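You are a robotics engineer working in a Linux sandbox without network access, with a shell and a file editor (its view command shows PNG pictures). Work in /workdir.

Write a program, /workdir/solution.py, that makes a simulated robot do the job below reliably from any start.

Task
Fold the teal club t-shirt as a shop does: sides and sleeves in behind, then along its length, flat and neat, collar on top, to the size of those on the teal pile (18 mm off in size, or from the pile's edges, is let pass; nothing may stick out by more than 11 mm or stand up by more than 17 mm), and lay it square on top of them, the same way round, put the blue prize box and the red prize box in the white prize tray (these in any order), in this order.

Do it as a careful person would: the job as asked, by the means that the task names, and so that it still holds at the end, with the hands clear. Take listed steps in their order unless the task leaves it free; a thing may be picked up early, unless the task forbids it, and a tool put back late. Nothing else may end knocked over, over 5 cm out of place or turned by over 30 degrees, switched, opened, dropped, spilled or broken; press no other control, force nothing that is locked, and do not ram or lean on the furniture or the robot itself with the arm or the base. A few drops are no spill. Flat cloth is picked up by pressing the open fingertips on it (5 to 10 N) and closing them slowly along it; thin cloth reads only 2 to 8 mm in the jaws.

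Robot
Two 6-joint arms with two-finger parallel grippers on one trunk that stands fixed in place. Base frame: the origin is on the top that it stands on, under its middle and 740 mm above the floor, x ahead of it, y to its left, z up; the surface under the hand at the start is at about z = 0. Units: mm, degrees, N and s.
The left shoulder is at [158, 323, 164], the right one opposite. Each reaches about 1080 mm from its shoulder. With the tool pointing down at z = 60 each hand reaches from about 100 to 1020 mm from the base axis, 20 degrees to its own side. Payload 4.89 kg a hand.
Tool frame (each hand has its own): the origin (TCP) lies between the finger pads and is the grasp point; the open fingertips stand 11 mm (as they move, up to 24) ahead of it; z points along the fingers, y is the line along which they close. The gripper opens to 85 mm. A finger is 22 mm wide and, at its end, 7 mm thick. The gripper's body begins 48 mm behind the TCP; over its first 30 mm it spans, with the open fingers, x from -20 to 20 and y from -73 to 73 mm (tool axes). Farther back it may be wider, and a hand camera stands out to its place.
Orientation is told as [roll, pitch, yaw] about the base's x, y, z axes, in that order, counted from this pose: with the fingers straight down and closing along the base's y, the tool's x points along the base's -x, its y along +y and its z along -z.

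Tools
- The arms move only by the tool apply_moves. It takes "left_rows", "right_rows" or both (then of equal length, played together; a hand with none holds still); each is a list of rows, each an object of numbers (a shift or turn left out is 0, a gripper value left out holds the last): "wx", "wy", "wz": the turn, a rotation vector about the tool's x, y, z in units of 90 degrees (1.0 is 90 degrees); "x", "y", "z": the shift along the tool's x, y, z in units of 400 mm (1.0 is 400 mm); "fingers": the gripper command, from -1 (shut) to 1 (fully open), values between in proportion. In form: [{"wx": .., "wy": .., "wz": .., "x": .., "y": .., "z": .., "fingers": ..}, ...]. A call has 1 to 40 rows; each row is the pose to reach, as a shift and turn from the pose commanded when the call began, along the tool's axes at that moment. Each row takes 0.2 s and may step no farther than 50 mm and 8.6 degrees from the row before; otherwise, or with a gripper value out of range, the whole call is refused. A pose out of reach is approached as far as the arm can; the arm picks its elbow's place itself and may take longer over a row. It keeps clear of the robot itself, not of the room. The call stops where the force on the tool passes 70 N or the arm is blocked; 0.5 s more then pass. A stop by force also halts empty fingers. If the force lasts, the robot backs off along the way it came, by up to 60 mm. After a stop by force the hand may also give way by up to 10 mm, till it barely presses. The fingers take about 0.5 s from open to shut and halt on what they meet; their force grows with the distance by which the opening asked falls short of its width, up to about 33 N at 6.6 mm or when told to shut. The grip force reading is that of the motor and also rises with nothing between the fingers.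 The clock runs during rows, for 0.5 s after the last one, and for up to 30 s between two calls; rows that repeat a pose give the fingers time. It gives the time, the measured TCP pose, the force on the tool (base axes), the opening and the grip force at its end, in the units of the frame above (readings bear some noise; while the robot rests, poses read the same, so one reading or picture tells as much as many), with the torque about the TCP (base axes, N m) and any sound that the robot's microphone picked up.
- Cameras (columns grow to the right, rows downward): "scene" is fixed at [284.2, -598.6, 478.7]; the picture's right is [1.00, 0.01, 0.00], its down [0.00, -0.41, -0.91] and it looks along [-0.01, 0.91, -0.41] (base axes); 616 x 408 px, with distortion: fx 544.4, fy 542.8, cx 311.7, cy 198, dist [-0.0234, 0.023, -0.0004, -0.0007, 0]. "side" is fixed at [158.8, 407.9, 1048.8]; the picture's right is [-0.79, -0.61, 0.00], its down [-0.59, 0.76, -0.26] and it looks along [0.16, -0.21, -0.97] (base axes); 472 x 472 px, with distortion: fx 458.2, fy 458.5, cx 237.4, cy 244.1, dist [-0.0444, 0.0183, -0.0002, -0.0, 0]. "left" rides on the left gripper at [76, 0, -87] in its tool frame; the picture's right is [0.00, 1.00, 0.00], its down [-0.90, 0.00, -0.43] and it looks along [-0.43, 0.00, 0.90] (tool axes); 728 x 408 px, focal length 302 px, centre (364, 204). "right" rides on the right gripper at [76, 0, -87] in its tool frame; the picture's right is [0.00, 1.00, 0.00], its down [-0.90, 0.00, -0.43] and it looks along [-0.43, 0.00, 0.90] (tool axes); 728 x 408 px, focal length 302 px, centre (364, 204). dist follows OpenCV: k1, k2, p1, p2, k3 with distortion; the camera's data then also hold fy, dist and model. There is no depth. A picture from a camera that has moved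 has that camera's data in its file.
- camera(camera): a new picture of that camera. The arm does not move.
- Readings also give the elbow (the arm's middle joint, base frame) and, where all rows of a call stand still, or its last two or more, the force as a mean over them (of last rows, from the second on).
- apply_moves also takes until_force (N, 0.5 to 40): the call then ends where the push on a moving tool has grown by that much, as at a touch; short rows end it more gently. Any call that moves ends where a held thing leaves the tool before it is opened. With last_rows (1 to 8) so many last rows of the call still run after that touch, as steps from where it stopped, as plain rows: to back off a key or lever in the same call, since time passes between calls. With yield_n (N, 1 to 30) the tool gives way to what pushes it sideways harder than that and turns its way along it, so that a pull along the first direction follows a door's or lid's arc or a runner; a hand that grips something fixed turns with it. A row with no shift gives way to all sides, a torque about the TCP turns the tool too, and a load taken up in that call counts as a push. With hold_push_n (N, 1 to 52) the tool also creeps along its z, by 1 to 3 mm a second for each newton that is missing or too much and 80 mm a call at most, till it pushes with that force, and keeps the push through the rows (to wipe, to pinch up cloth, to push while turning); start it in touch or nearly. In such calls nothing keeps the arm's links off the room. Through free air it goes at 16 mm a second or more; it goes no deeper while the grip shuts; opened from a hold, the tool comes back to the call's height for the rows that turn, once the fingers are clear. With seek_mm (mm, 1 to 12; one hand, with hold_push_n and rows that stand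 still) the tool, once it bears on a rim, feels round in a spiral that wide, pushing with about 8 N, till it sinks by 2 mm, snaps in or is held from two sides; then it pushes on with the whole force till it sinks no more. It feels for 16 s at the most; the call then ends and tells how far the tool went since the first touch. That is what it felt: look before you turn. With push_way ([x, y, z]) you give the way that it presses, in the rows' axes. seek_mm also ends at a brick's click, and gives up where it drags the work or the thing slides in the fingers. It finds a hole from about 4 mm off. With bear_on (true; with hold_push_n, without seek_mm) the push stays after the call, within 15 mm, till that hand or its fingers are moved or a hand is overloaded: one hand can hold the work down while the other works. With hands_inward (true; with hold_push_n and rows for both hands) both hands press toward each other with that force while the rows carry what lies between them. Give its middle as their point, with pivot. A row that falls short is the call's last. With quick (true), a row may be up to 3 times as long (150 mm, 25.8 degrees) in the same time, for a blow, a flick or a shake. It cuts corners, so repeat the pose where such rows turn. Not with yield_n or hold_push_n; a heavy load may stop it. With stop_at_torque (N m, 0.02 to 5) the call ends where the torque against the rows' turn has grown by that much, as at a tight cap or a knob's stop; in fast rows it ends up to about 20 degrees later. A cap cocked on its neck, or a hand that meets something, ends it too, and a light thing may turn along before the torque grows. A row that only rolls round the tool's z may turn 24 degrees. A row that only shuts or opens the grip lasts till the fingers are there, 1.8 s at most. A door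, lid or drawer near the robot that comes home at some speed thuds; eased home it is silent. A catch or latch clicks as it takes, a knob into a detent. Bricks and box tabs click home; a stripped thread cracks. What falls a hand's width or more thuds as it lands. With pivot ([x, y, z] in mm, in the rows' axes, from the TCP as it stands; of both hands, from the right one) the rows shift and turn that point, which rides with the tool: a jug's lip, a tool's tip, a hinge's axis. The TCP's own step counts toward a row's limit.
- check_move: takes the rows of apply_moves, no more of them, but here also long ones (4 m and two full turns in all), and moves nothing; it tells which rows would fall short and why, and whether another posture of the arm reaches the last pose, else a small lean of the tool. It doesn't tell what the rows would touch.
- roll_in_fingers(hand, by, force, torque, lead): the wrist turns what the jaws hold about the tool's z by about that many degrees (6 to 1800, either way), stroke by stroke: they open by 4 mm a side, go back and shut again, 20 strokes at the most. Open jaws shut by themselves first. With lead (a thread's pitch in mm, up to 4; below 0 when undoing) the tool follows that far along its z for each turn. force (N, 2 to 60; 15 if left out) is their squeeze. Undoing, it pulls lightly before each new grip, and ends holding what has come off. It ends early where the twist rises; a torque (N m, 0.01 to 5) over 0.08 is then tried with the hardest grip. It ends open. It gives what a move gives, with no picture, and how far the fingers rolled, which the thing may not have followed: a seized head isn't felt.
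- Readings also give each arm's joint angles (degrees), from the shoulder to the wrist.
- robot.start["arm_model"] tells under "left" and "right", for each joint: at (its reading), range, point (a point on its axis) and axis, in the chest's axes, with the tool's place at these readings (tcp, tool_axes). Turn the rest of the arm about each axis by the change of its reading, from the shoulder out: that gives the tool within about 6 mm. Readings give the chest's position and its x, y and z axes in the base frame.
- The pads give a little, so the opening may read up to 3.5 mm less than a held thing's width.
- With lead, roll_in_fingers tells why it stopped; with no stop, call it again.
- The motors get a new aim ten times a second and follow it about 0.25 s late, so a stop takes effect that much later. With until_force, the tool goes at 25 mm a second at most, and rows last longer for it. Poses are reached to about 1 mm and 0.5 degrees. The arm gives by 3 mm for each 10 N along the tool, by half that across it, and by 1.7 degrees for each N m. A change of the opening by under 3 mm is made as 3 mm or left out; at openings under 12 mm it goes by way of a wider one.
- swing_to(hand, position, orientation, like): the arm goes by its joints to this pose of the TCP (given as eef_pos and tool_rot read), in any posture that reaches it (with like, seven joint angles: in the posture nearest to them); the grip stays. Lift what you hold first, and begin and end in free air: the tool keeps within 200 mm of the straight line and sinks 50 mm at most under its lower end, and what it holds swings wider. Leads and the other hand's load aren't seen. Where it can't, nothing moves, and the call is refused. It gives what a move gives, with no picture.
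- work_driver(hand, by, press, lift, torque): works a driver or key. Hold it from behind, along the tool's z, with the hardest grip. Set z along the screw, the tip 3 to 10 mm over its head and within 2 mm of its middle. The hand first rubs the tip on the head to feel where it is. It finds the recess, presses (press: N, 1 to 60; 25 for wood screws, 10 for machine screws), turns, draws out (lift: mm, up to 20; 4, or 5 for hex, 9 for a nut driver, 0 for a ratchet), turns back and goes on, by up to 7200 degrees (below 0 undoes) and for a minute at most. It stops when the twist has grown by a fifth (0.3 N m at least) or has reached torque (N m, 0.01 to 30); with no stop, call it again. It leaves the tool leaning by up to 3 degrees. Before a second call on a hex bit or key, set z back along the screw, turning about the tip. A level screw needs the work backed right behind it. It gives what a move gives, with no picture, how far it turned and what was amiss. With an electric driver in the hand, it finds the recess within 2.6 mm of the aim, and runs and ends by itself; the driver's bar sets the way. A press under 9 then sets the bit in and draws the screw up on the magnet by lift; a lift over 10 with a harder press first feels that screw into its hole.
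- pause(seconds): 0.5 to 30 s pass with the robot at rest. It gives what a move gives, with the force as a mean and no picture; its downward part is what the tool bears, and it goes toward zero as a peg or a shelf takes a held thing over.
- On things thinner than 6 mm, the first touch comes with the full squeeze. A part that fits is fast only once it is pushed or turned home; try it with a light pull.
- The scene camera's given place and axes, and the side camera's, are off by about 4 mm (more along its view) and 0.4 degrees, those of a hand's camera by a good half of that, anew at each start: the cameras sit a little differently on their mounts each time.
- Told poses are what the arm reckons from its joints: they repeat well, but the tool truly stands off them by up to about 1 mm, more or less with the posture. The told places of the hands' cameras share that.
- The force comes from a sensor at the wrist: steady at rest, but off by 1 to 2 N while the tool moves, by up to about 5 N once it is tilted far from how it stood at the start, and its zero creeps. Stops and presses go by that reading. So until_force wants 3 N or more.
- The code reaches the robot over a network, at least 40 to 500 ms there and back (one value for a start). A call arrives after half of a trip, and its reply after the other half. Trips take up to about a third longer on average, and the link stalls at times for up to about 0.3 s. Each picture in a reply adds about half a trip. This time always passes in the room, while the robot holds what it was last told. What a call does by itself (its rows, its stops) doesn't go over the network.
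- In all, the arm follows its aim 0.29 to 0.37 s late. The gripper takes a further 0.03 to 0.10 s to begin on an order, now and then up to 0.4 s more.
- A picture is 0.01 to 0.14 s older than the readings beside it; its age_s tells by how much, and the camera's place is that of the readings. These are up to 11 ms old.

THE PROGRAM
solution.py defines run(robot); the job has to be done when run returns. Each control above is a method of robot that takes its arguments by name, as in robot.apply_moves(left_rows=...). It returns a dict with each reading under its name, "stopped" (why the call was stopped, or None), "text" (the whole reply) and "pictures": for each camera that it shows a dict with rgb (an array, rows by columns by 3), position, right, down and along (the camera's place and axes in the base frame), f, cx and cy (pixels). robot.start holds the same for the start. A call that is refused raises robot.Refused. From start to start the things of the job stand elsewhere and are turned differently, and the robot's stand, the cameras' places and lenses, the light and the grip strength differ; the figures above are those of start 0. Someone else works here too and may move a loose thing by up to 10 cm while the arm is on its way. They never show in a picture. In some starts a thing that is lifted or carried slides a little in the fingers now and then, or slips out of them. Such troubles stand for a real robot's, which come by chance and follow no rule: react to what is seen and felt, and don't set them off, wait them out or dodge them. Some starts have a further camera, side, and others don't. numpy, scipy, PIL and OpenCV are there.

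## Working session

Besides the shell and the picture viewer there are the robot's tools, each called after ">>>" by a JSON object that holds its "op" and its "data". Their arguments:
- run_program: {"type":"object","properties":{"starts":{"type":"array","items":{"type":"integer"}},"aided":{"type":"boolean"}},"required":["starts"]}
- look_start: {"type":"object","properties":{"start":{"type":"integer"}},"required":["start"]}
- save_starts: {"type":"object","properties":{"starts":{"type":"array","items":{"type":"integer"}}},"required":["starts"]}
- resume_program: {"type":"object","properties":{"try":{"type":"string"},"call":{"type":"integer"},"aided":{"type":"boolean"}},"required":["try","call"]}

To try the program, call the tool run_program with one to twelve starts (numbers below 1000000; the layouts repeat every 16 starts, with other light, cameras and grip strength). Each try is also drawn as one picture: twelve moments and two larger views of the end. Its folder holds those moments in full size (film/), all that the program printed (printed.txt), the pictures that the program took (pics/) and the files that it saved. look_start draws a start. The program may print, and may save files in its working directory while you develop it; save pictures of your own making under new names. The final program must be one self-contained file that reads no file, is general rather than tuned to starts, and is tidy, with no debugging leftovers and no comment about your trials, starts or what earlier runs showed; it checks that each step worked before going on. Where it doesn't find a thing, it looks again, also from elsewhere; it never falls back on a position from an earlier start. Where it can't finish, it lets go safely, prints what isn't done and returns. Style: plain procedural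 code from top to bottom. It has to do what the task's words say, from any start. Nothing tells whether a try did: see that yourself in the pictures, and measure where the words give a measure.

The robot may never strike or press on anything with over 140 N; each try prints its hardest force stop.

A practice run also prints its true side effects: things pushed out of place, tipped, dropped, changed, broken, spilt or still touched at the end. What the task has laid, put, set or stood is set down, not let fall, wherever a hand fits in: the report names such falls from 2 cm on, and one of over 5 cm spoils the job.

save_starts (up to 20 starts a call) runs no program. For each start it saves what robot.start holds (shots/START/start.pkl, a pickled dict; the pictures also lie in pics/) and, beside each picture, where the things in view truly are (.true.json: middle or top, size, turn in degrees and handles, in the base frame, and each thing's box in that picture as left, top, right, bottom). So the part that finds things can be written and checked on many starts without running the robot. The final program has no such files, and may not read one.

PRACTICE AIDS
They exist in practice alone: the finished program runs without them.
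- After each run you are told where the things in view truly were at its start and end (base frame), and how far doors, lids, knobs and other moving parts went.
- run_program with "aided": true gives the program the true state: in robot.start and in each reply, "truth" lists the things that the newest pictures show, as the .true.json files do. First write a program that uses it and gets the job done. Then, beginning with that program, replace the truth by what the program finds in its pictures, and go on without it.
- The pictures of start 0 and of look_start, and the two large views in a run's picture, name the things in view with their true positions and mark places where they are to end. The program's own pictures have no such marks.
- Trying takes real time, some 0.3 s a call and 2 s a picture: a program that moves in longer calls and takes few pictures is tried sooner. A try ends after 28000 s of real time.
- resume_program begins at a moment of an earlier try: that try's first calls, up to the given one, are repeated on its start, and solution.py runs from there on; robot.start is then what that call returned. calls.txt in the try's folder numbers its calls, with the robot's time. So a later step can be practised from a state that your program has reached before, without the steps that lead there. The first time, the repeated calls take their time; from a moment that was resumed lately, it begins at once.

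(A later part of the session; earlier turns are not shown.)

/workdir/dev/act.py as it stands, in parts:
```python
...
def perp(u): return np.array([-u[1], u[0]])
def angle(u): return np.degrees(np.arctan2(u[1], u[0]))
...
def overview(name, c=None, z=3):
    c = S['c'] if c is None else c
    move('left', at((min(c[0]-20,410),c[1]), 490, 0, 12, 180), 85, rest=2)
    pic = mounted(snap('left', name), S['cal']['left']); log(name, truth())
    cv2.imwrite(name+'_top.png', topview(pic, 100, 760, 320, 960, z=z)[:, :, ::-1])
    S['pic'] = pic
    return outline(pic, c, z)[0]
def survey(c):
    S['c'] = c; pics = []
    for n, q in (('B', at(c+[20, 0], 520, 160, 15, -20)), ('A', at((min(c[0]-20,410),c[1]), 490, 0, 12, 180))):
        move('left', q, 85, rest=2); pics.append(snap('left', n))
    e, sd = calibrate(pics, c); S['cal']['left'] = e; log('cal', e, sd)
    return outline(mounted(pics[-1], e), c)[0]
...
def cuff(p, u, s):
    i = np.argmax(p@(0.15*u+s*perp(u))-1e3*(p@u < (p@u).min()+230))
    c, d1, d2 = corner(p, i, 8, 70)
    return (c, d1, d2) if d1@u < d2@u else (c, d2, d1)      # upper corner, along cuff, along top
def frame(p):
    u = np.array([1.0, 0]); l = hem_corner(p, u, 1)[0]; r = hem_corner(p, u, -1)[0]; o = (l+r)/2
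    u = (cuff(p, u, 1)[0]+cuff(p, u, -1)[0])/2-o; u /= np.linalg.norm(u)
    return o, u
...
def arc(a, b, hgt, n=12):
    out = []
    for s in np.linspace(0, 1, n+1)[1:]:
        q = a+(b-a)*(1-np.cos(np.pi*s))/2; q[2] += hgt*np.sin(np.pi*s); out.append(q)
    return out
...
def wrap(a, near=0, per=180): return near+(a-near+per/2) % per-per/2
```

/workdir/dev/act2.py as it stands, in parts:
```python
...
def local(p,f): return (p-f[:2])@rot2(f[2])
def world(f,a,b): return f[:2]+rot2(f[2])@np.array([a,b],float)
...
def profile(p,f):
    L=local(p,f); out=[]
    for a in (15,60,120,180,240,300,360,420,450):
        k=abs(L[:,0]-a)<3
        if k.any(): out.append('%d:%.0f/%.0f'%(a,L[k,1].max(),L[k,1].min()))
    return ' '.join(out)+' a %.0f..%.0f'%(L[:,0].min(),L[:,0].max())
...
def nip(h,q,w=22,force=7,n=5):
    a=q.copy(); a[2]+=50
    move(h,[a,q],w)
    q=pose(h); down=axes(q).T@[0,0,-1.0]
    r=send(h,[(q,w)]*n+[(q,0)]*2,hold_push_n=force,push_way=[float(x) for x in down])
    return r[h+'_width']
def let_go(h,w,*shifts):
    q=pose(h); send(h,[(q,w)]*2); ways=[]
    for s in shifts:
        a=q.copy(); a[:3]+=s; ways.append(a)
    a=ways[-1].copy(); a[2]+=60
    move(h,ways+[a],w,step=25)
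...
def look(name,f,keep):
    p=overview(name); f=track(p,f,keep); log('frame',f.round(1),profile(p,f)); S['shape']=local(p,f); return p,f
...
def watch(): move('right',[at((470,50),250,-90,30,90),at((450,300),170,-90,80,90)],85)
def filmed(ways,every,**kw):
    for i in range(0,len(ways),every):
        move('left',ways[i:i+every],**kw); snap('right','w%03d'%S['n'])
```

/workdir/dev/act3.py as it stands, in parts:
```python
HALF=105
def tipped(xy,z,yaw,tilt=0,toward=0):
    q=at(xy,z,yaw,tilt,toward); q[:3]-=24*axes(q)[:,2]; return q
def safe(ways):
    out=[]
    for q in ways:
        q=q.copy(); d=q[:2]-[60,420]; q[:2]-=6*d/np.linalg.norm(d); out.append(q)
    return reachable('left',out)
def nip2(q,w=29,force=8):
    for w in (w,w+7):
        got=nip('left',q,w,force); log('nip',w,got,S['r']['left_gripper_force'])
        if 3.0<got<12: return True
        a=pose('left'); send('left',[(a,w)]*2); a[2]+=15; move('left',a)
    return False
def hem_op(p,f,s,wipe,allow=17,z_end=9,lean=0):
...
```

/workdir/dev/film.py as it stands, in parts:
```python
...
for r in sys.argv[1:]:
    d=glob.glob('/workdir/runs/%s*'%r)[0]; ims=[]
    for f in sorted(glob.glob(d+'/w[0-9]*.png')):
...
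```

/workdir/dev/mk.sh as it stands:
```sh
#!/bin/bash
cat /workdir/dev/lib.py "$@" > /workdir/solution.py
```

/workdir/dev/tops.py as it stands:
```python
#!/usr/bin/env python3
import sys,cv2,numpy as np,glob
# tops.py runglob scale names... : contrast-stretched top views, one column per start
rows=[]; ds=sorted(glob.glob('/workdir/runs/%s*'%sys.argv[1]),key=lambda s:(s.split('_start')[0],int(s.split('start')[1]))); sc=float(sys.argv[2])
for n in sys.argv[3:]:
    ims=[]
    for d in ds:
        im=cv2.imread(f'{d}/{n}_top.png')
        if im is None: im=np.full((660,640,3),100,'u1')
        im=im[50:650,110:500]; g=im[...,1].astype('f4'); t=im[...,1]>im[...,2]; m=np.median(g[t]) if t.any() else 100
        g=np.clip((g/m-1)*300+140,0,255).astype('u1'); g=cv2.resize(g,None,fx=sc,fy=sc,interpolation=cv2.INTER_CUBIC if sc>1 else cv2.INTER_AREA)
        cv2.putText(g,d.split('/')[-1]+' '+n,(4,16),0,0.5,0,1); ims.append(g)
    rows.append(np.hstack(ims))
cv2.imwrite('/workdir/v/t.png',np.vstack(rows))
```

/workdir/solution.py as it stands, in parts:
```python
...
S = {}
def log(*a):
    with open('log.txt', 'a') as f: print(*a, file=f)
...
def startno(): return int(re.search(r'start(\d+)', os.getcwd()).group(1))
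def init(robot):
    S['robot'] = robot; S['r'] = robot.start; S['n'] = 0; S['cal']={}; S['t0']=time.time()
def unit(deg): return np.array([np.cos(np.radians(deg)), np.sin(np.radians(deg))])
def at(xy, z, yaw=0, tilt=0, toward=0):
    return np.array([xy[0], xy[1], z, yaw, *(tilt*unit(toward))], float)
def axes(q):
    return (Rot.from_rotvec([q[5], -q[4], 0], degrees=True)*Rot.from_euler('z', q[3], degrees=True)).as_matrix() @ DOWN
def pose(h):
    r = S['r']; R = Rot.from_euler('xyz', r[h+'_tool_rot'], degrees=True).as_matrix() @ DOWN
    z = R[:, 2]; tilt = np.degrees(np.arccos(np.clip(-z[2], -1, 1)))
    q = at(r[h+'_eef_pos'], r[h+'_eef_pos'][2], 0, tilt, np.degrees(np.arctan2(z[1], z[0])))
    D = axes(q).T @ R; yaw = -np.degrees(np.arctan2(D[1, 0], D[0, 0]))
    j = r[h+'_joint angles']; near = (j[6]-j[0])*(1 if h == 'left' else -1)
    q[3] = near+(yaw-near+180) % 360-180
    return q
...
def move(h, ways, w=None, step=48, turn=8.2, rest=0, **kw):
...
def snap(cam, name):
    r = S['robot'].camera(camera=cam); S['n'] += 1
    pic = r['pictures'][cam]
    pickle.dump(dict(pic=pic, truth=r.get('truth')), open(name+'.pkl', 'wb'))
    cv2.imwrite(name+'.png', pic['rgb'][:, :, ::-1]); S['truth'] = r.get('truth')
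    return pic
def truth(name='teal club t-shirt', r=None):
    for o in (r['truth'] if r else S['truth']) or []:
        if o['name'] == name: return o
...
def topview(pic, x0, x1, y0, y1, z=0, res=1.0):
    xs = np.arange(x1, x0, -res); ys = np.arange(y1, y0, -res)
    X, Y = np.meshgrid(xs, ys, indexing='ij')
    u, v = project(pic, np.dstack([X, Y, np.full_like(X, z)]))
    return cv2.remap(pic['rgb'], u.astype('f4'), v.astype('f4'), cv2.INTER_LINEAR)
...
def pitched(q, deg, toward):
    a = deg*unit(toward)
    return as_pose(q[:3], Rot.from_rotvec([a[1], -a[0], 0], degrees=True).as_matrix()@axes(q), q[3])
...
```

View /workdir/v/t.png

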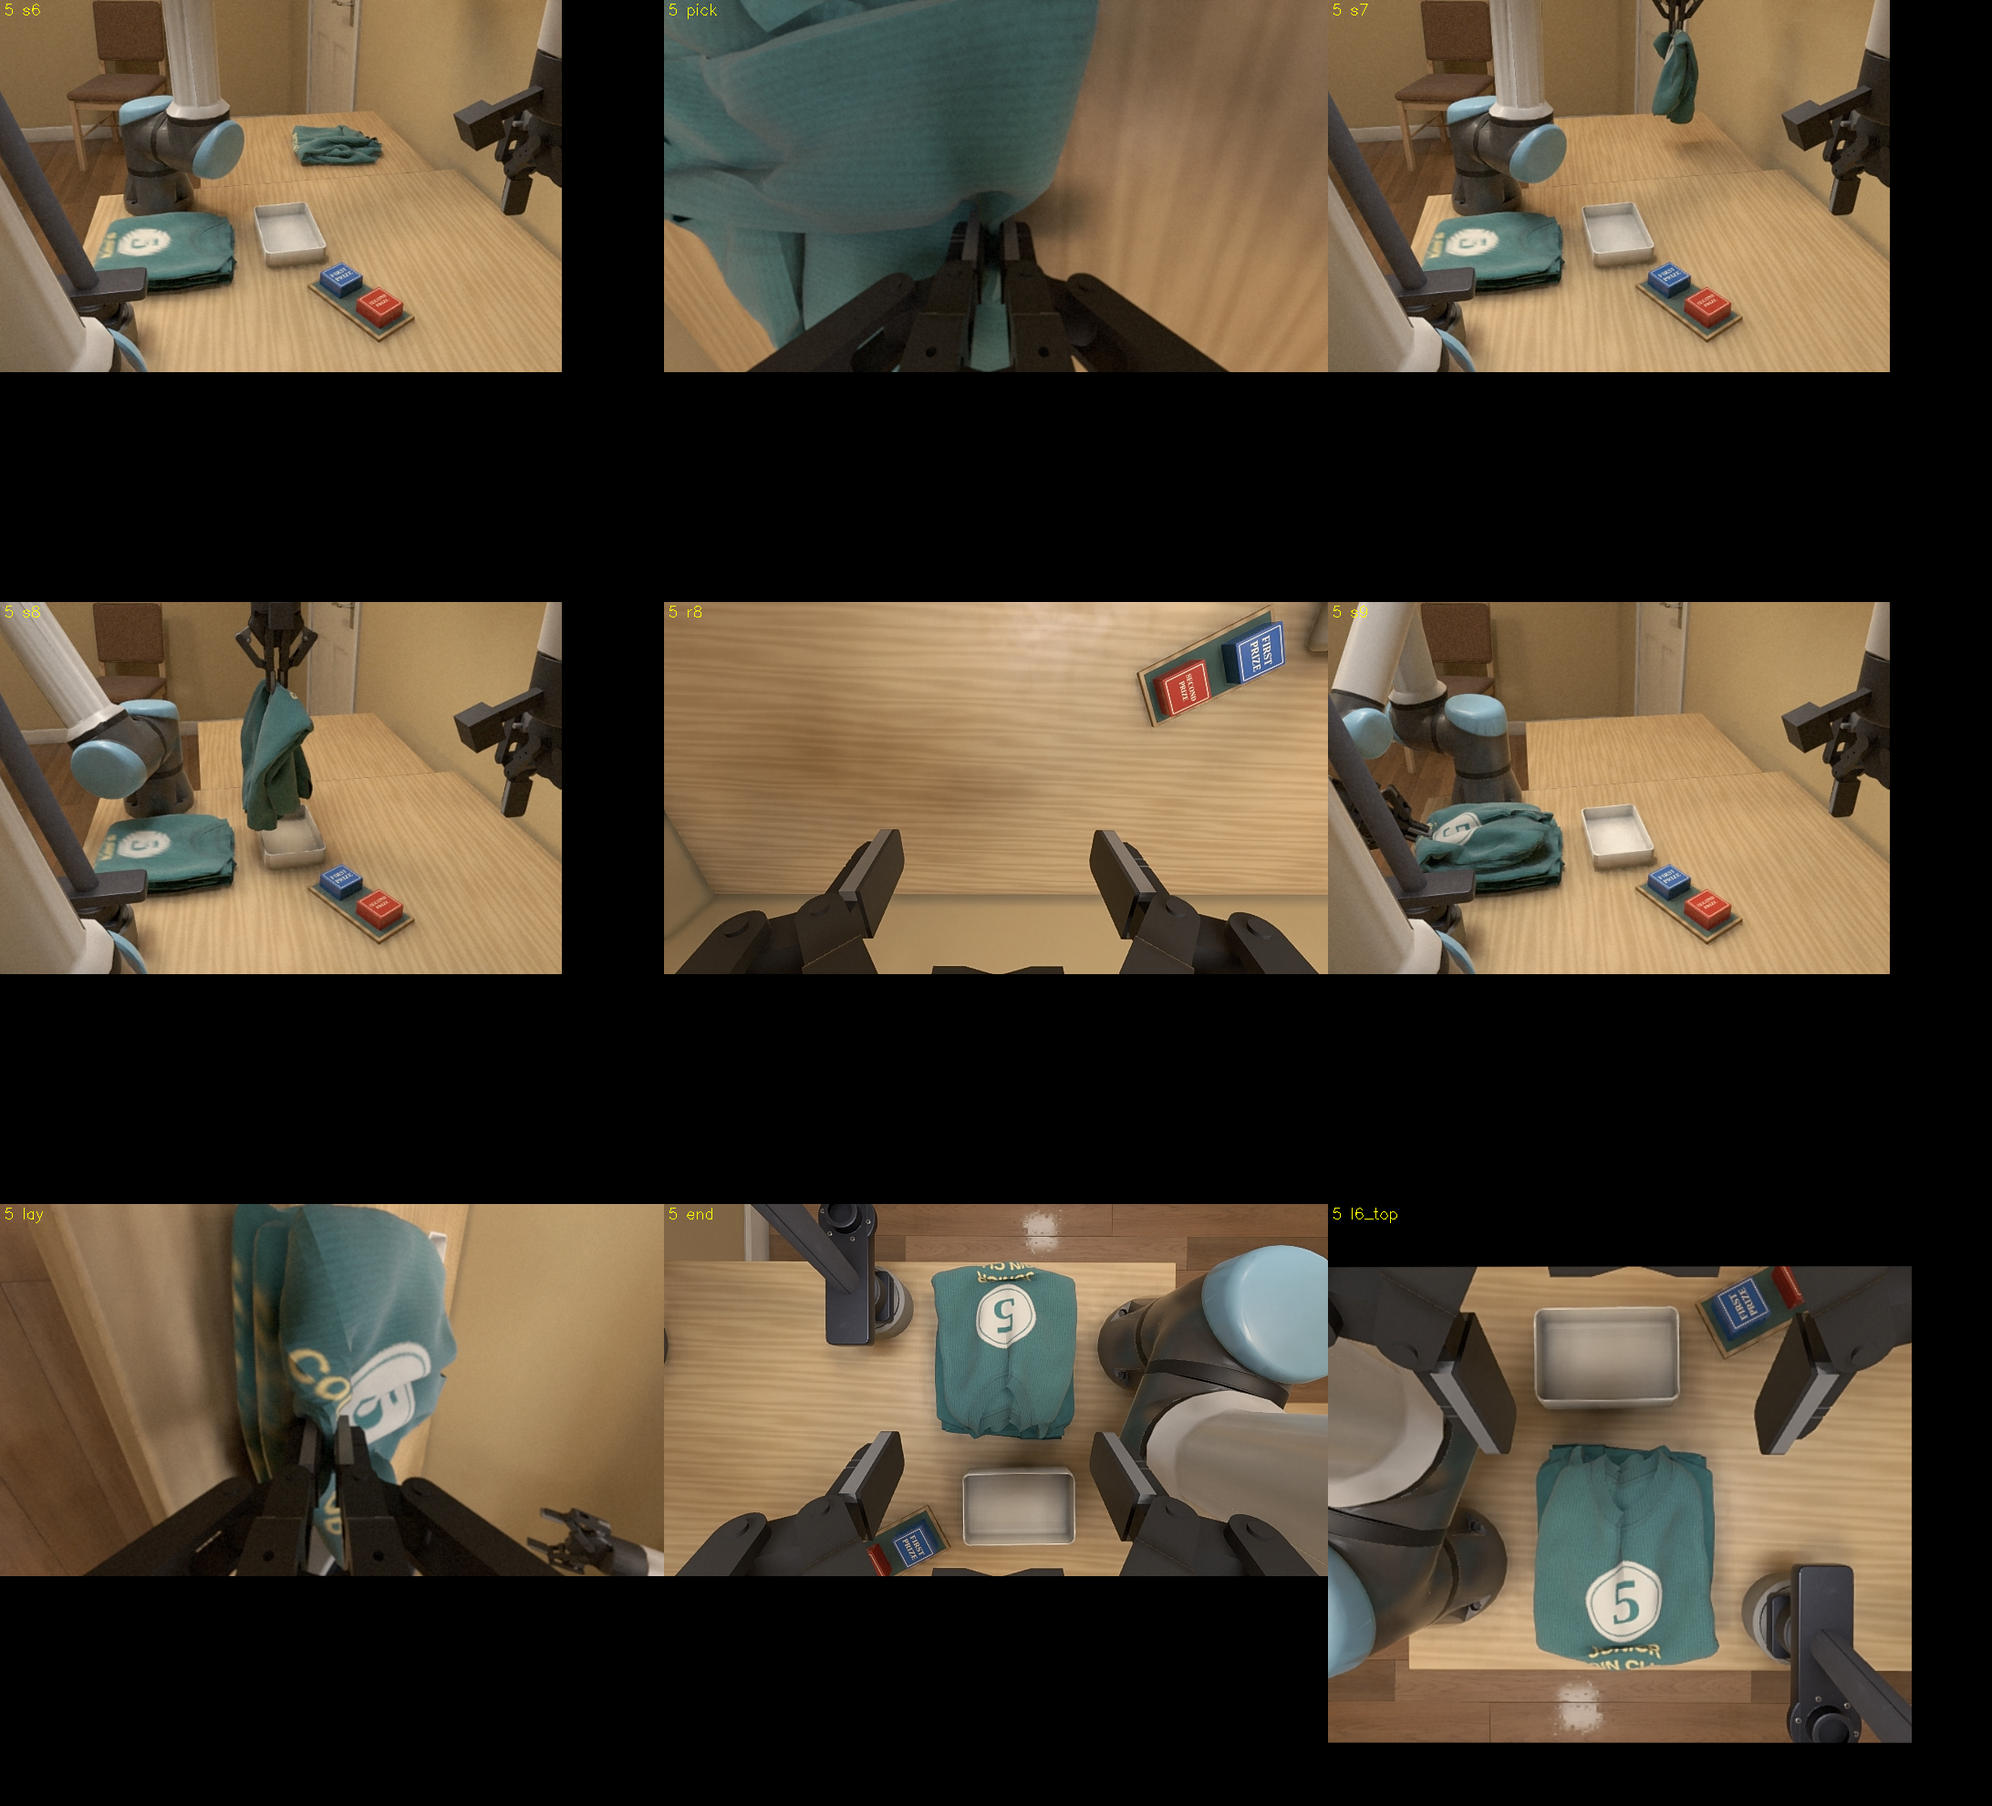

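```bash
cd /workdir/dev; sed -i 's/if 3.0<got<12/if 2.5<got<12/' act3.py
cat > act4.py <<'EOF'
def placed(xy,z,q): q=q.copy(); q[:3]=np.r_[xy,z]-24*axes(q)[:,2]; return q
def sleeve_op(p,f,s,al=0.65,allow=17,z_end=12,hgt=95,tilt=0,wipe=(15,15),mid=0):
    u=unit(f[2]); Y=f[2]; c,e1,e2=cuff(p,u,s); n=perp(e1)*np.sign(perp(e1)@e2)
    g=c+e1*117*(1-al)+n*20; yaw=wrap(angle(e1),Y)
    q=np.array([281,219])+al*np.array([101,59])-34.5*np.array([-0.5,0.866])
    log('cuff',c,yaw,nip2(at(g,31,yaw)))
    e=placed(world(f,q[0],s*(2*HALF-q[1]+allow)),z_end,pitched(at((0,0),0,Y-s*30),tilt,Y+s*60))
    ways=arc(pose('left'),e,hgt)
    for i,w in enumerate(ways): w[4:]+=mid*np.sin(np.pi*(i+1)/len(ways))**2*unit(Y+s*75)
    move('left',ways,step=30)
    snap('left','hold%d'%S['n'])
    let_go('left',20,np.r_[-unit(Y+s*60)*wipe[0],wipe[1]])
def half_op(p,f,path,film=0,yaw=90,ins=20,wipe=(25,10)):
    L=local(p,f); mid=lambda a:(lambda k:(L[k,1].max()+L[k,1].min())/2)(abs(L[:,0]-a)<3)
    a0=np.median(L[(abs(L[:,1]-mid(20))<15)&(L[:,0]<60),0]); Y=f[2]; b0,b1=mid(20),mid(430)
    move('left',at((330,640),200,Y+yaw),29); tw=Y-90 if yaw==90 else Y+180
    for t in (0,8,16,24):
        q=tipped(world(f,a0+ins,b0),7+11*np.sin(np.radians(t)),Y+yaw,t,tw); up=q.copy(); up[2]+=50; m=q.copy(); m[2]-=7
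        if safe([up,m]): break
    log('half',t,nip2(q)); ways=[]
    for a,z,pt in path:
        ways.append(placed(world(f,a,b0+(b1-b0)*a/450),z,pitched(at((0,0),0,Y+yaw,t*max(0,1-a/200),tw),pt,Y+180)))
    if film: filmed(ways,film,step=35)
    else: move('left',ways,step=35)
    let_go('left',20,np.r_[unit(Y)*wipe[0],wipe[1]]); move('left',at(world(f,300,0),250,Y+yaw))
def pick_op(p,f,w=50,ins=12,t=10,force=7):
    L=local(p,f); Y=f[2]; a0=np.median(L[(abs(L[:,1])<30)&(L[:,0]<350),0]); k=abs(L[:,0]-a0-40)<3; b=(L[k,1].max()+L[k,1].min())/2
    move('left',at(world(f,a0,0),200,Y+90),w)
    q=tipped(world(f,a0+ins,b),(w/2+7)*np.sin(np.radians(t))+(12 if t==0 else 6),Y+90,t,Y)
    log('pick',a0,b,nip('left',q,w,force,n=6))
def lift_op(f):
    g=pose('left'); Y=f[2]
    move('left',[at(g[:2]+unit(Y)*15,130,Y+90),at(g[:2]+unit(Y)*110,330,Y+90)],step=35,rest=1); snap('right','h1')
    move('left',at((480,520),335,0),step=40,turn=7,rest=2); snap('right','h2')
    move('right',[at((470,0),250,-90,30,90),at((300,-90),200,-50,65,130)])
def lay_op(pile,path,back=35):
    PY=pile['yaw']+90; pf=np.r_[pile['centre'][:2],PY]
    move('left',[at((450,380),340,-25),at(world(pf,200,0),330,PY-90)],step=40,turn=7,rest=2); snap('right','h3')
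    ways=[tipped(world(pf,a,0),z,PY-90,t,PY) for a,z,t in path]
    for i in range(0,len(ways),2):
        move('left',ways[i:i+2],step=25,turn=5); snap('right','k%d'%i)
    let_go('left',36,np.r_[-unit(PY)*back,8])
    move('left',[at((100,170),300,-90,10,90),at((330,220),340,-90),at((430,400),340,0),at((300,780),350,0)])
    snap('right','k9'); final('end')
def final(name):
    move('right',at((170,185),330,0,25,180),85,rest=2); pic=snap('right',name); log(name,truth())
    cv2.imwrite(name+'_top.png',topview(pic,-120,290,0,400,z=60)[:,:,::-1])
EOF
cat > e11.py <<'EOF'
def run(robot):
    init(robot); k={0:0,7:1,5:2,12:3}[startno()%16]
    c=np.array(truth(r=robot.start)['centre'][:2])
    move('left',at((300,780),350,0),85)
    move('right',at((170,185),330,0,25,180),85,rest=2); snap('right','pile')
    pile=max((o for o in S['truth'] if o['name'].startswith('folded')),key=lambda o:o['centre'][2]); log('PILE',pile)
    watch()
    p=survey(c); o,u=frame(p); f=np.r_[o,angle(u)]; S['shape']=local(p,f); log('frame',f)
    wipe=(15,15); kw=[dict(),dict(tilt=25,wipe=(20,12)),dict(mid=40,wipe=(25,10)),dict(mid=40,wipe=(15,15))][k]
    hem_op(p,f,1,wipe); p,f=look('l1',f,lambda a,b:b<60)
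    sleeve_op(p,f,1,**kw); p,f=look('l2',f,lambda a,b:b<60)
    hem_op(p,f,-1,wipe); p,f=look('l3',f,lambda a,b:b>-50)
    sleeve_op(p,f,-1,z_end=16,**kw); p,f=look('l4',f,lambda a,b:b>-50); log('BASE',S['n'],f.tolist(),S['cal']['left'].tolist())
    low=[(40,30,0),(70,45,15),(110,50,30),(160,50,40),(220,55,40),(290,60,40),(380,60,20),(450,28,0)]
    if k==0: half_op(p,f,[(40,25,0),(70,32,0),(110,35,0),(160,35,0),(220,38,0),(290,42,0),(380,45,0),(450,28,0)],1)
    if k==1: half_op(p,f,low,1)
    if k==2: half_op(p,f,[(40,25,10),(70,35,25),(110,38,45),(160,38,55),(220,40,55),(290,45,55),(380,45,50),(450,32,45)],1)
    if k==3: half_op(p,f,[(40,30,10),(70,45,25),(110,50,45),(160,50,60),(220,55,60),(290,60,60),(380,55,60),(470,32,55)],1,yaw=0,ins=6)
    p=overview('l5'); log('BASE2',S['n'],profile(p,f))
    pick_op(p,f); lift_op(f)
    lay_op(pile,[(140,280,0),(100,255,5),(40,200,20),(-20,140,40),(-70,90,55),(-100,62,60)])
EOF
./mk.sh vis.py act.py act2.py act3.py act4.py e11.py; python3 -c "import ast;ast.parse(open('/workdir/solution.py').read())"
```

```text
(no output)
```

>>> {"op": "run_program", "data": {"starts": [0,7,5,12], "aided": true}}

```text
start 0: the program ran to its end; ended at 170 s after 94 calls; force stops 0; side effects: none; picture: runs/017_start0/film.png
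truly, at the start (base frame, mm): teal club t-shirt middle [449.0, 625.0, 2.0], its own corners (two of the hem, then the upper outer ends) [[189.0, 443.0, 2.0], [189.0, 807.0, 3.0], [576.0, 900.0, 3.0], [576.0, 350.0, 3.0]], the middle of its top edge [673.0, 625.0, 2.0], 100% lying open; blue prize box middle [432.0, 4.0, 20.0], turned -105.0 degrees; prize tray top [310.0, 220.0, 4.0], turned -90.0 degrees; red prize box middle [351.0, 26.0, 20.0], turned -105.0 degrees; prize board middle [391.0, 15.0, 4.0], turned -105.0 degrees; white prize tray middle [310.0, 220.0, 18.0], turned -90.0 degrees; folded club t-shirt middle [84.0, 201.0, 31.0], turned -93.0 degrees; folded club t-shirt middle [93.0, 201.0, 10.0], turned -96.0 degrees
truly, at the end (base frame, mm): teal club t-shirt middle [103.0, 198.0, 65.0], its own corners (two of the hem, then the upper outer ends) [[215.0, 278.0, 11.0], [192.0, 118.0, 40.0], [150.0, 213.0, 63.0], [136.0, 176.0, 49.0]], the middle of its top edge [173.0, 186.0, 43.0], 25% lying open; blue prize box middle [432.0, 4.0, 20.0], turned -105.0 degrees; prize tray top [310.0, 220.0, 4.0], turned -90.0 degrees; red prize box middle [351.0, 26.0, 20.0], turned -105.0 degrees; folded club t-shirt middle [84.0, 201.0, 31.0], turned -93.0 degrees; folded club t-shirt middle [93.0, 201.0, 10.0], turned -96.0 degrees; white prize tray middle [310.0, 220.0, 18.0], turned -90.0 degrees; prize board middle [391.0, 15.0, 4.0], turned -105.0 degrees

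start 7: the program ran to its end; ended at 186 s after 100 calls; force stops 0; side effects: none; picture: runs/017_start7/film.png
truly, at the start (base frame, mm): teal club t-shirt middle [403.0, 659.0, 2.0], its own corners (two of the hem, then the upper outer ends) [[139.0, 483.0, 2.0], [148.0, 847.0, 3.0], [537.0, 930.0, 3.0], [523.0, 381.0, 3.0]], the middle of its top edge [627.0, 653.0, 2.0], 100% lying open; blue prize box middle [344.0, 56.0, 20.0], turned -62.0 degrees; prize tray top [260.0, 220.0, 4.0], turned -90.0 degrees; red prize box middle [270.0, 16.0, 20.0], turned -62.0 degrees; prize board middle [307.0, 36.0, 4.0], turned -62.0 degrees; white prize tray middle [260.0, 220.0, 18.0], turned -90.0 degrees
truly, at the end (base frame, mm): teal club t-shirt middle [64.0, 174.0, 59.0], its own corners (two of the hem, then the upper outer ends) [[132.0, 253.0, 49.0], [129.0, 145.0, 44.0], [150.0, 40.0, 1.0], [171.0, 306.0, 1.0]], the middle of its top edge [127.0, 173.0, 43.0], 30% lying open; blue prize box middle [344.0, 56.0, 20.0], turned -62.0 degrees; prize tray top [260.0, 220.0, 4.0], turned -90.0 degrees; red prize box middle [270.0, 16.0, 20.0], turned -62.0 degrees; folded club t-shirt middle [32.0, 177.0, 31.0], turned -87.0 degrees; white prize tray middle [260.0, 220.0, 18.0], turned -90.0 degrees; folded club t-shirt middle [42.0, 183.0, 10.0], turned -90.0 degrees; prize board middle [307.0, 36.0, 4.0], turned -62.0 degrees

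start 5: the program ran to its end; ended at 165 s after 96 calls; force stops 0; side effects: none; picture: runs/017_start5/film.png
truly, at the start (base frame, mm): teal club t-shirt middle [412.0, 650.0, 2.0], its own corners (two of the hem, then the upper outer ends) [[144.0, 479.0, 2.0], [161.0, 843.0, 3.0], [551.0, 918.0, 3.0], [526.0, 370.0, 3.0]], the middle of its top edge [636.0, 639.0, 2.0], 100% lying open; blue prize box middle [369.0, 58.0, 20.0], turned 28.0 degrees; prize tray top [309.0, 217.0, 4.0], turned -89.0 degrees; red prize box middle [409.0, -16.0, 20.0], turned 28.0 degrees; prize board middle [389.0, 21.0, 4.0], turned 28.0 degrees; white prize tray middle [309.0, 217.0, 18.0], turned -89.0 degrees
truly, at the end (base frame, mm): teal club t-shirt middle [122.0, 199.0, 59.0], its own corners (two of the hem, then the upper outer ends) [[209.0, 268.0, 35.0], [151.0, 151.0, 43.0], [215.0, 204.0, 30.0], [243.0, 296.0, 1.0]], the middle of its top edge [224.0, 183.0, 34.0], 26% lying open; blue prize box middle [369.0, 58.0, 20.0], turned 28.0 degrees; prize tray top [309.0, 217.0, 4.0], turned -89.0 degrees; red prize box middle [409.0, -16.0, 20.0], turned 28.0 degrees; folded club t-shirt middle [86.0, 196.0, 31.0], turned -90.0 degrees; folded club t-shirt middle [95.0, 200.0, 10.0], turned -92.0 degrees; white prize tray middle [309.0, 217.0, 18.0], turned -89.0 degrees; prize board middle [389.0, 21.0, 4.0], turned 28.0 degrees

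start 12: the program ran to its end; ended at 201 s after 100 calls; force stops 1, the hardest at 70 N; side effects: none; picture: runs/017_start12/film.png
truly, at the start (base frame, mm): teal club t-shirt middle [430.0, 664.0, 2.0], its own corners (two of the hem, then the upper outer ends) [[169.0, 483.0, 2.0], [172.0, 848.0, 3.0], [559.0, 937.0, 3.0], [555.0, 389.0, 3.0]], the middle of its top edge [654.0, 662.0, 2.0], 100% lying open; blue prize box middle [348.0, 63.0, 20.0], turned -17.0 degrees; prize tray top [310.0, 224.0, 4.0], turned -87.0 degrees; red prize box middle [323.0, -17.0, 20.0], turned -17.0 degrees; prize board middle [336.0, 23.0, 4.0], turned -17.0 degrees; white prize tray middle [310.0, 224.0, 18.0], turned -87.0 degrees
truly, at the end (base frame, mm): teal club t-shirt middle [125.0, 218.0, 55.0], its own corners (two of the hem, then the upper outer ends) [[160.0, 224.0, 52.0], [166.0, 162.0, 43.0], [261.0, 183.0, 45.0], [237.0, 330.0, 1.0]], the middle of its top edge [225.0, 211.0, 4.0], 30% lying open; blue prize box middle [348.0, 63.0, 20.0], turned -17.0 degrees; prize tray top [310.0, 224.0, 4.0], turned -87.0 degrees; red prize box middle [323.0, -17.0, 20.0], turned -17.0 degrees; folded club t-shirt middle [82.0, 218.0, 31.0], turned -88.0 degrees; folded club t-shirt middle [91.0, 224.0, 10.0], turned -90.0 degrees; white prize tray middle [310.0, 224.0, 18.0], turned -87.0 degrees; prize board middle [336.0, 23.0, 4.0], turned -17.0 degrees
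```

```bash
cd /workdir/runs; for d in 017_start*; do echo == $d; grep -E "^(nip|pick|half|BASE)|STOP|Error|Refus" $d/log.txt | cut -c1-200; grep -oE "^(l[1-5]|end) |top_z': [0-9.]+" $d/log.txt | tr '\n' ' '; echo; done; cd ../dev; python3 tops.py 017 0.8 l4 l5
```

```text
== 017_start0
nip 29 2.8 7.4
nip 29 4.4 10.7
nip 29 3.6 10.1
nip 29 3.6 33.0
BASE 47 [181.18798133572184, 627.9690018826341, 0.27565532833183376] [1.9026891933967092, -0.5463748343474214, -0.42630376055976366, -0.02725793012451131, 0.23882593445447228, 0.024251742189678967, -0
nip 29 4.0 21.1
half 0 True
BASE2 72 300:112/-112 360:114/-114 420:99/-112 450:98/-111 a 248..485
pick 254.31644118458834 -1.3969869816067018 3.6
l1  top_z': 31.0 l2  top_z': 31.0 l3  top_z': 31.0 l4  top_z': 33.0 l5  top_z': 44.0 end  top_z': 102.0 
== 017_start12
nip 29 3.6 27.7
nip 29 3.6 27.9
nip 29 2.4 7.5
nip 36 4.4 4.0
nip 29 3.6 27.3
BASE 52 [155.5015562507862, 655.370286883537, 2.17018137417306] [1.2084537967582054, -0.14320465986759504, -0.009179315714825649, -0.11813200657853333, 0.08565118187369375, 0.002414073561802557, 0.030
nip 29 2.8 7.5
half 8 True
[70] t=143.6 real=1535 l q=[517.0, 662.6, 72.1, 2.2, -60.5, -2.3] F=[2.0, 0.8, -1.1] w=2.8 g=6.7 STOP stopped in row 3 (left hand): the arm was blocked (hand on something outside); the command the lef
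[72] t=145.1 real=1546 l q=[529.4, 662.7, 72.1, 2.2, -60.4, -2.2] F=[1.5, 0.9, -0.7] w=2.8 g=6.9 STOP stopped in row 3 (left hand): the force on the tool passed its limit at 70 N (the readings the lef
[75] t=148.8 real=1561 l q=[515.7, 662.3, 72.7, 2.1, -60.8, -2.4] F=[2.3, 0.9, -0.5] w=19.6 g=0.0 STOP stopped in row 2 (left hand): the arm was blocked (hand on something outside); the command the le
BASE2 78 240:117/-108 300:110/-106 360:107/-111 420:101/-113 450:99/-115 a 212..494
pick 214.07707384187938 2.0976905350052704 3.6
l1  top_z': 24.0 l2  top_z': 31.0 l3  top_z': 31.0 l4  top_z': 31.0 l5  top_z': 69.0 end  top_z': 94.0 
== 017_start5
nip 29 3.1 44.9
nip 29 3.1 36.6
nip 29 2.9 34.0
nip 29 3.1 44.6
BASE 49 [141.82081377533285, 667.9990668154236, -2.74476978185974] [1.4932735764057876, 0.3862704187969251, -0.3523146352866686, -0.04811013886581498, 0.06437213761539785, -0.004823200625230206, -0.07
nip 29 3.1 44.1
half 0 True
[68] t=113.5 real=1365 l q=[545.1, 641.9, 59.2, 87.2, -49.1, 2.5] F=[-1.6, 0.0, 1.5] w=2.9 g=44.8 STOP stopped in row 2 (left hand): the arm was blocked (hand on something outside); the command the le
[71] t=116.9 real=1387 l q=[545.0, 641.1, 64.9, 87.2, -49.3, 2.4] F=[-1.7, -0.4, 1.5] w=19.9 g=0.2 STOP stopped in row 3 (left hand): the arm was blocked (hand on something outside); the command the l
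BASE2 74 240:108/-106 300:107/-106 360:101/-109 420:99/-110 450:98/-109 a 217..479
pick 218.00405508662186 1.3530217603769472 3.6
l1  top_z': 25.0 l2  top_z': 25.0 l3  top_z': 25.0 l4  top_z': 33.0 l5  top_z': 47.0 end  top_z': 97.0 
== 017_start7
nip 29 3.6 19.4
nip 29 4.1 19.7
nip 29 1.7 20.4
nip 36 3.1 20.0
nip 29 4.1 19.3
BASE 53 [134.14763736922671, 664.6836153763242, -0.29968087127100546] [-0.20048349613628863, 0.5838955595433403, -0.13714518655047017, -0.2547233192463876, -0.05855063807861843, -0.011790021712635565,
nip 29 3.1 20.1
half 0 True
BASE2 78 300:108/-106 360:108/-110 420:107/-114 450:105/-115 a 254..499
pick 255.83413212606925 0.8638184149075485 4.1
l1  top_z': 25.0 l2  top_z': 26.0 l3  top_z': 30.0 l4  top_z': 36.0 l5  top_z': 42.0 end  top_z': 103.0 
```

View /workdir/v/t.png

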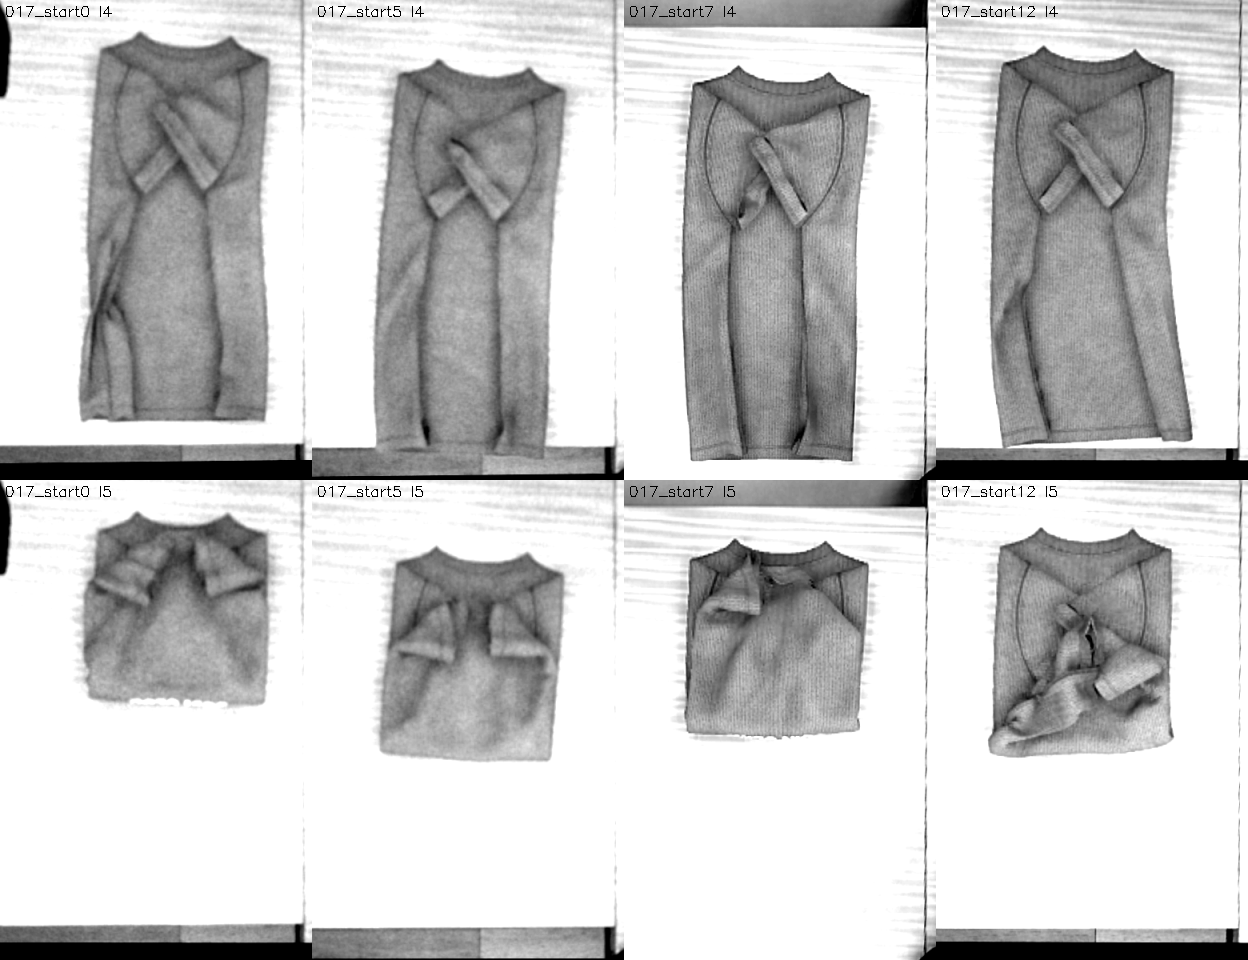

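```bash
cd /workdir/dev; cat > hang.py <<'EOF'
#!/usr/bin/env python3
import sys,cv2,numpy as np,glob,os
rows=[]
for r in sys.argv[1:]:
  for d in sorted(glob.glob('/workdir/runs/%s*'%r)):
    ims=[]
    for n in os.environ.get('N','h1 h2 h3 k0 k2 k4 k9 end_top').split():
        im=cv2.imread(f'{d}/{n}.png')
        if im is None: continue
        if 'top' not in n:
            t=(im[...,1].astype(int)>im[...,2].astype(int)+3).astype('u1'); t=cv2.morphologyEx(t,cv2.MORPH_OPEN,np.ones((5,5),'u1'))
            ys,xs=np.nonzero(t)
            if len(xs)>50:
                cx,cy=(xs.min()+xs.max())/2,(ys.min()+ys.max())/2; s=max(xs.max()-xs.min(),ys.max()-ys.min())*1.25+10
                im=cv2.warpAffine(im,np.array([[s/250,0,cx-s/2],[0,s/250,cy-s/2]]),(250,250),flags=cv2.INTER_CUBIC|cv2.WARP_INVERSE_MAP)
        im=cv2.resize(im,(250,250),interpolation=cv2.INTER_AREA); im=(255*(im/255.)**0.7).astype('u1')
        cv2.putText(im,(d.split('/')[-1] if not ims else '')+' '+n,(2,14),0,0.45,(0,0,255),1); ims.append(im)
    rows.append(np.hstack(ims))
W=max(r.shape[1] for r in rows)
cv2.imwrite('/workdir/v/t.png',np.vstack([cv2.copyMakeBorder(r,0,0,0,W-r.shape[1],0) for r in rows]))
EOF
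python3 hang.py 017
```

```text
(no output)
```

View /workdir/v/t.png

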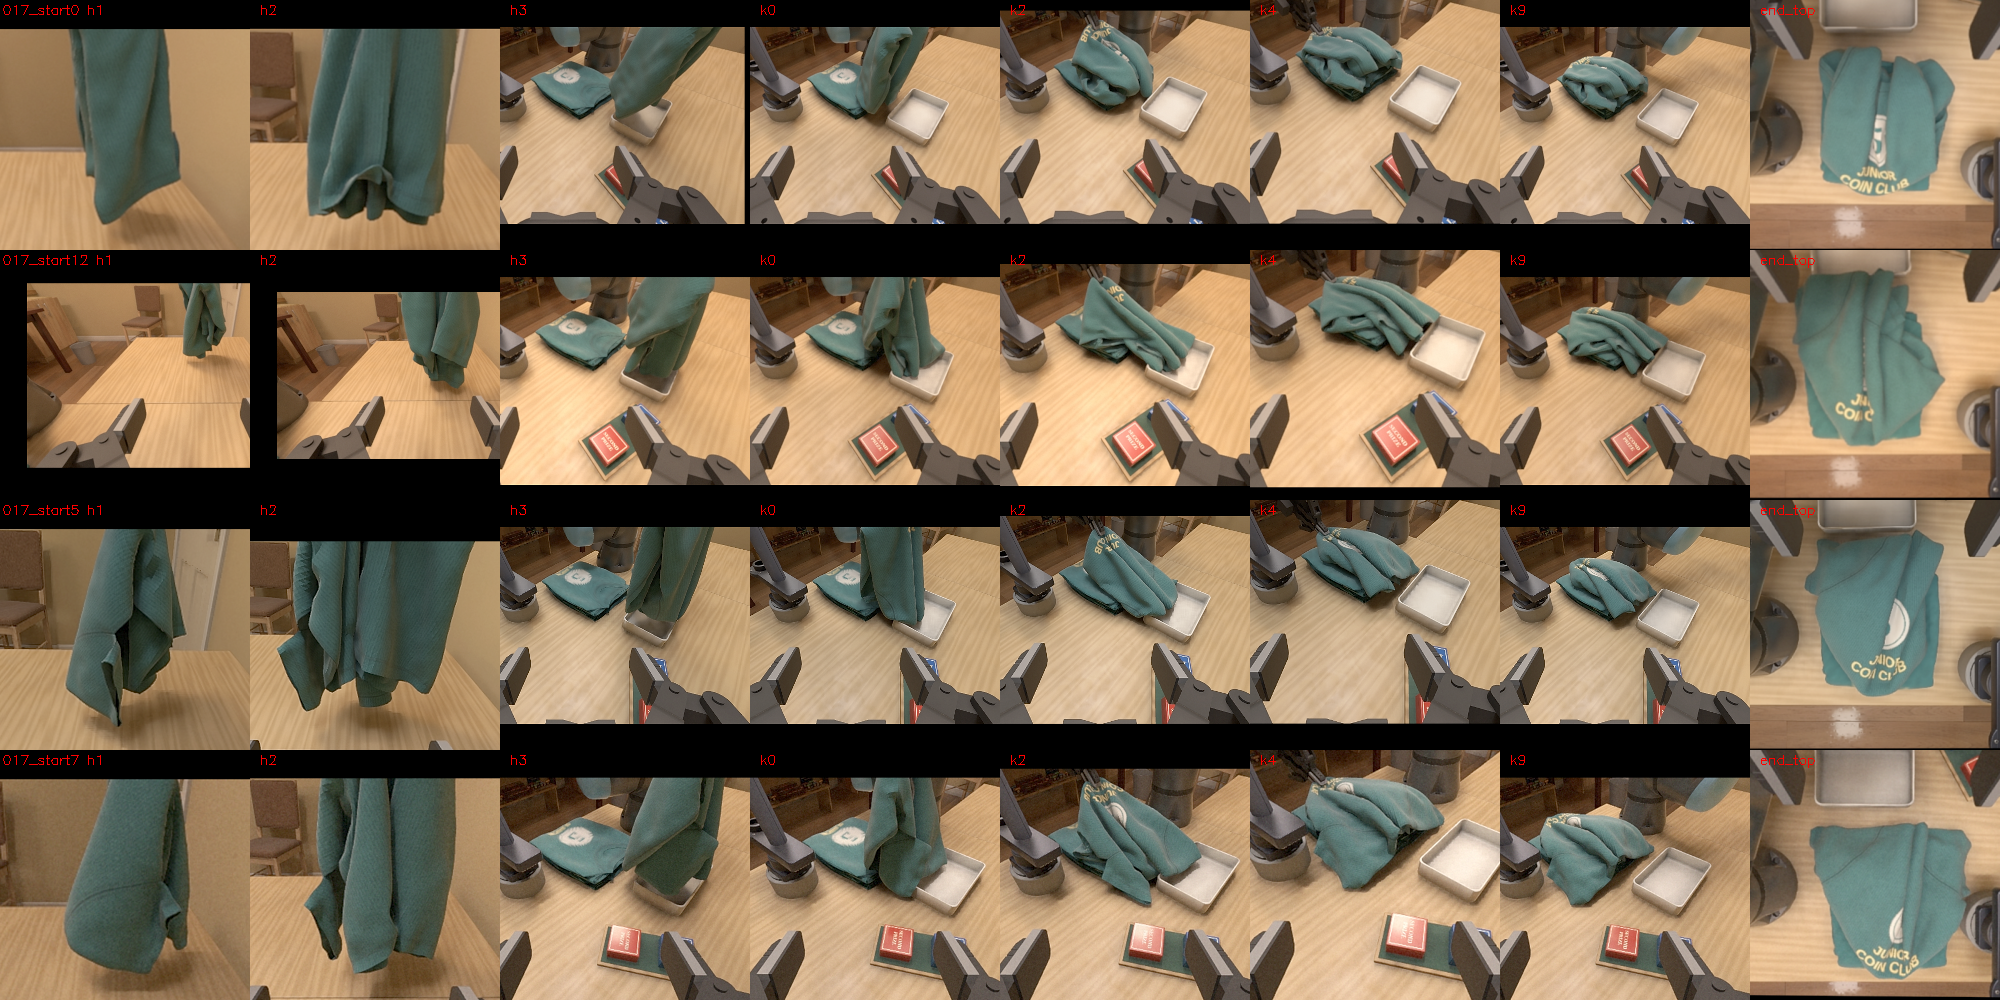

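```bash
cd /workdir/dev; python3 - <<'EOF'
import cv2,numpy as np,glob
rows=[]
for r in ['017_start0','017_start5','017_start7','017_start12']:
    d='/workdir/runs/'+r; hs=sorted(glob.glob(d+'/hold*.png'),key=lambda s:int(s.split('hold')[-1][:-4]))
    ims=[cv2.imread(h)[60:360,190:540] for h in (hs[0],hs[1],hs[3])]
    w=sorted(glob.glob(d+'/w0*.png'))[0]; ims.append(cv2.resize(cv2.imread(w)[130:250,380:520],(350,300),interpolation=cv2.INTER_CUBIC))
    ims.append(cv2.resize(cv2.imread(d+'/l2.png')[170:320,260:435],(350,300),interpolation=cv2.INTER_CUBIC))
    rows.append(np.hstack(ims))
im=np.vstack(rows); cv2.imwrite('/workdir/v/t.png',(255*(im/255.)**0.7).astype('u1'))
EOF
```

```text
(no output)
```

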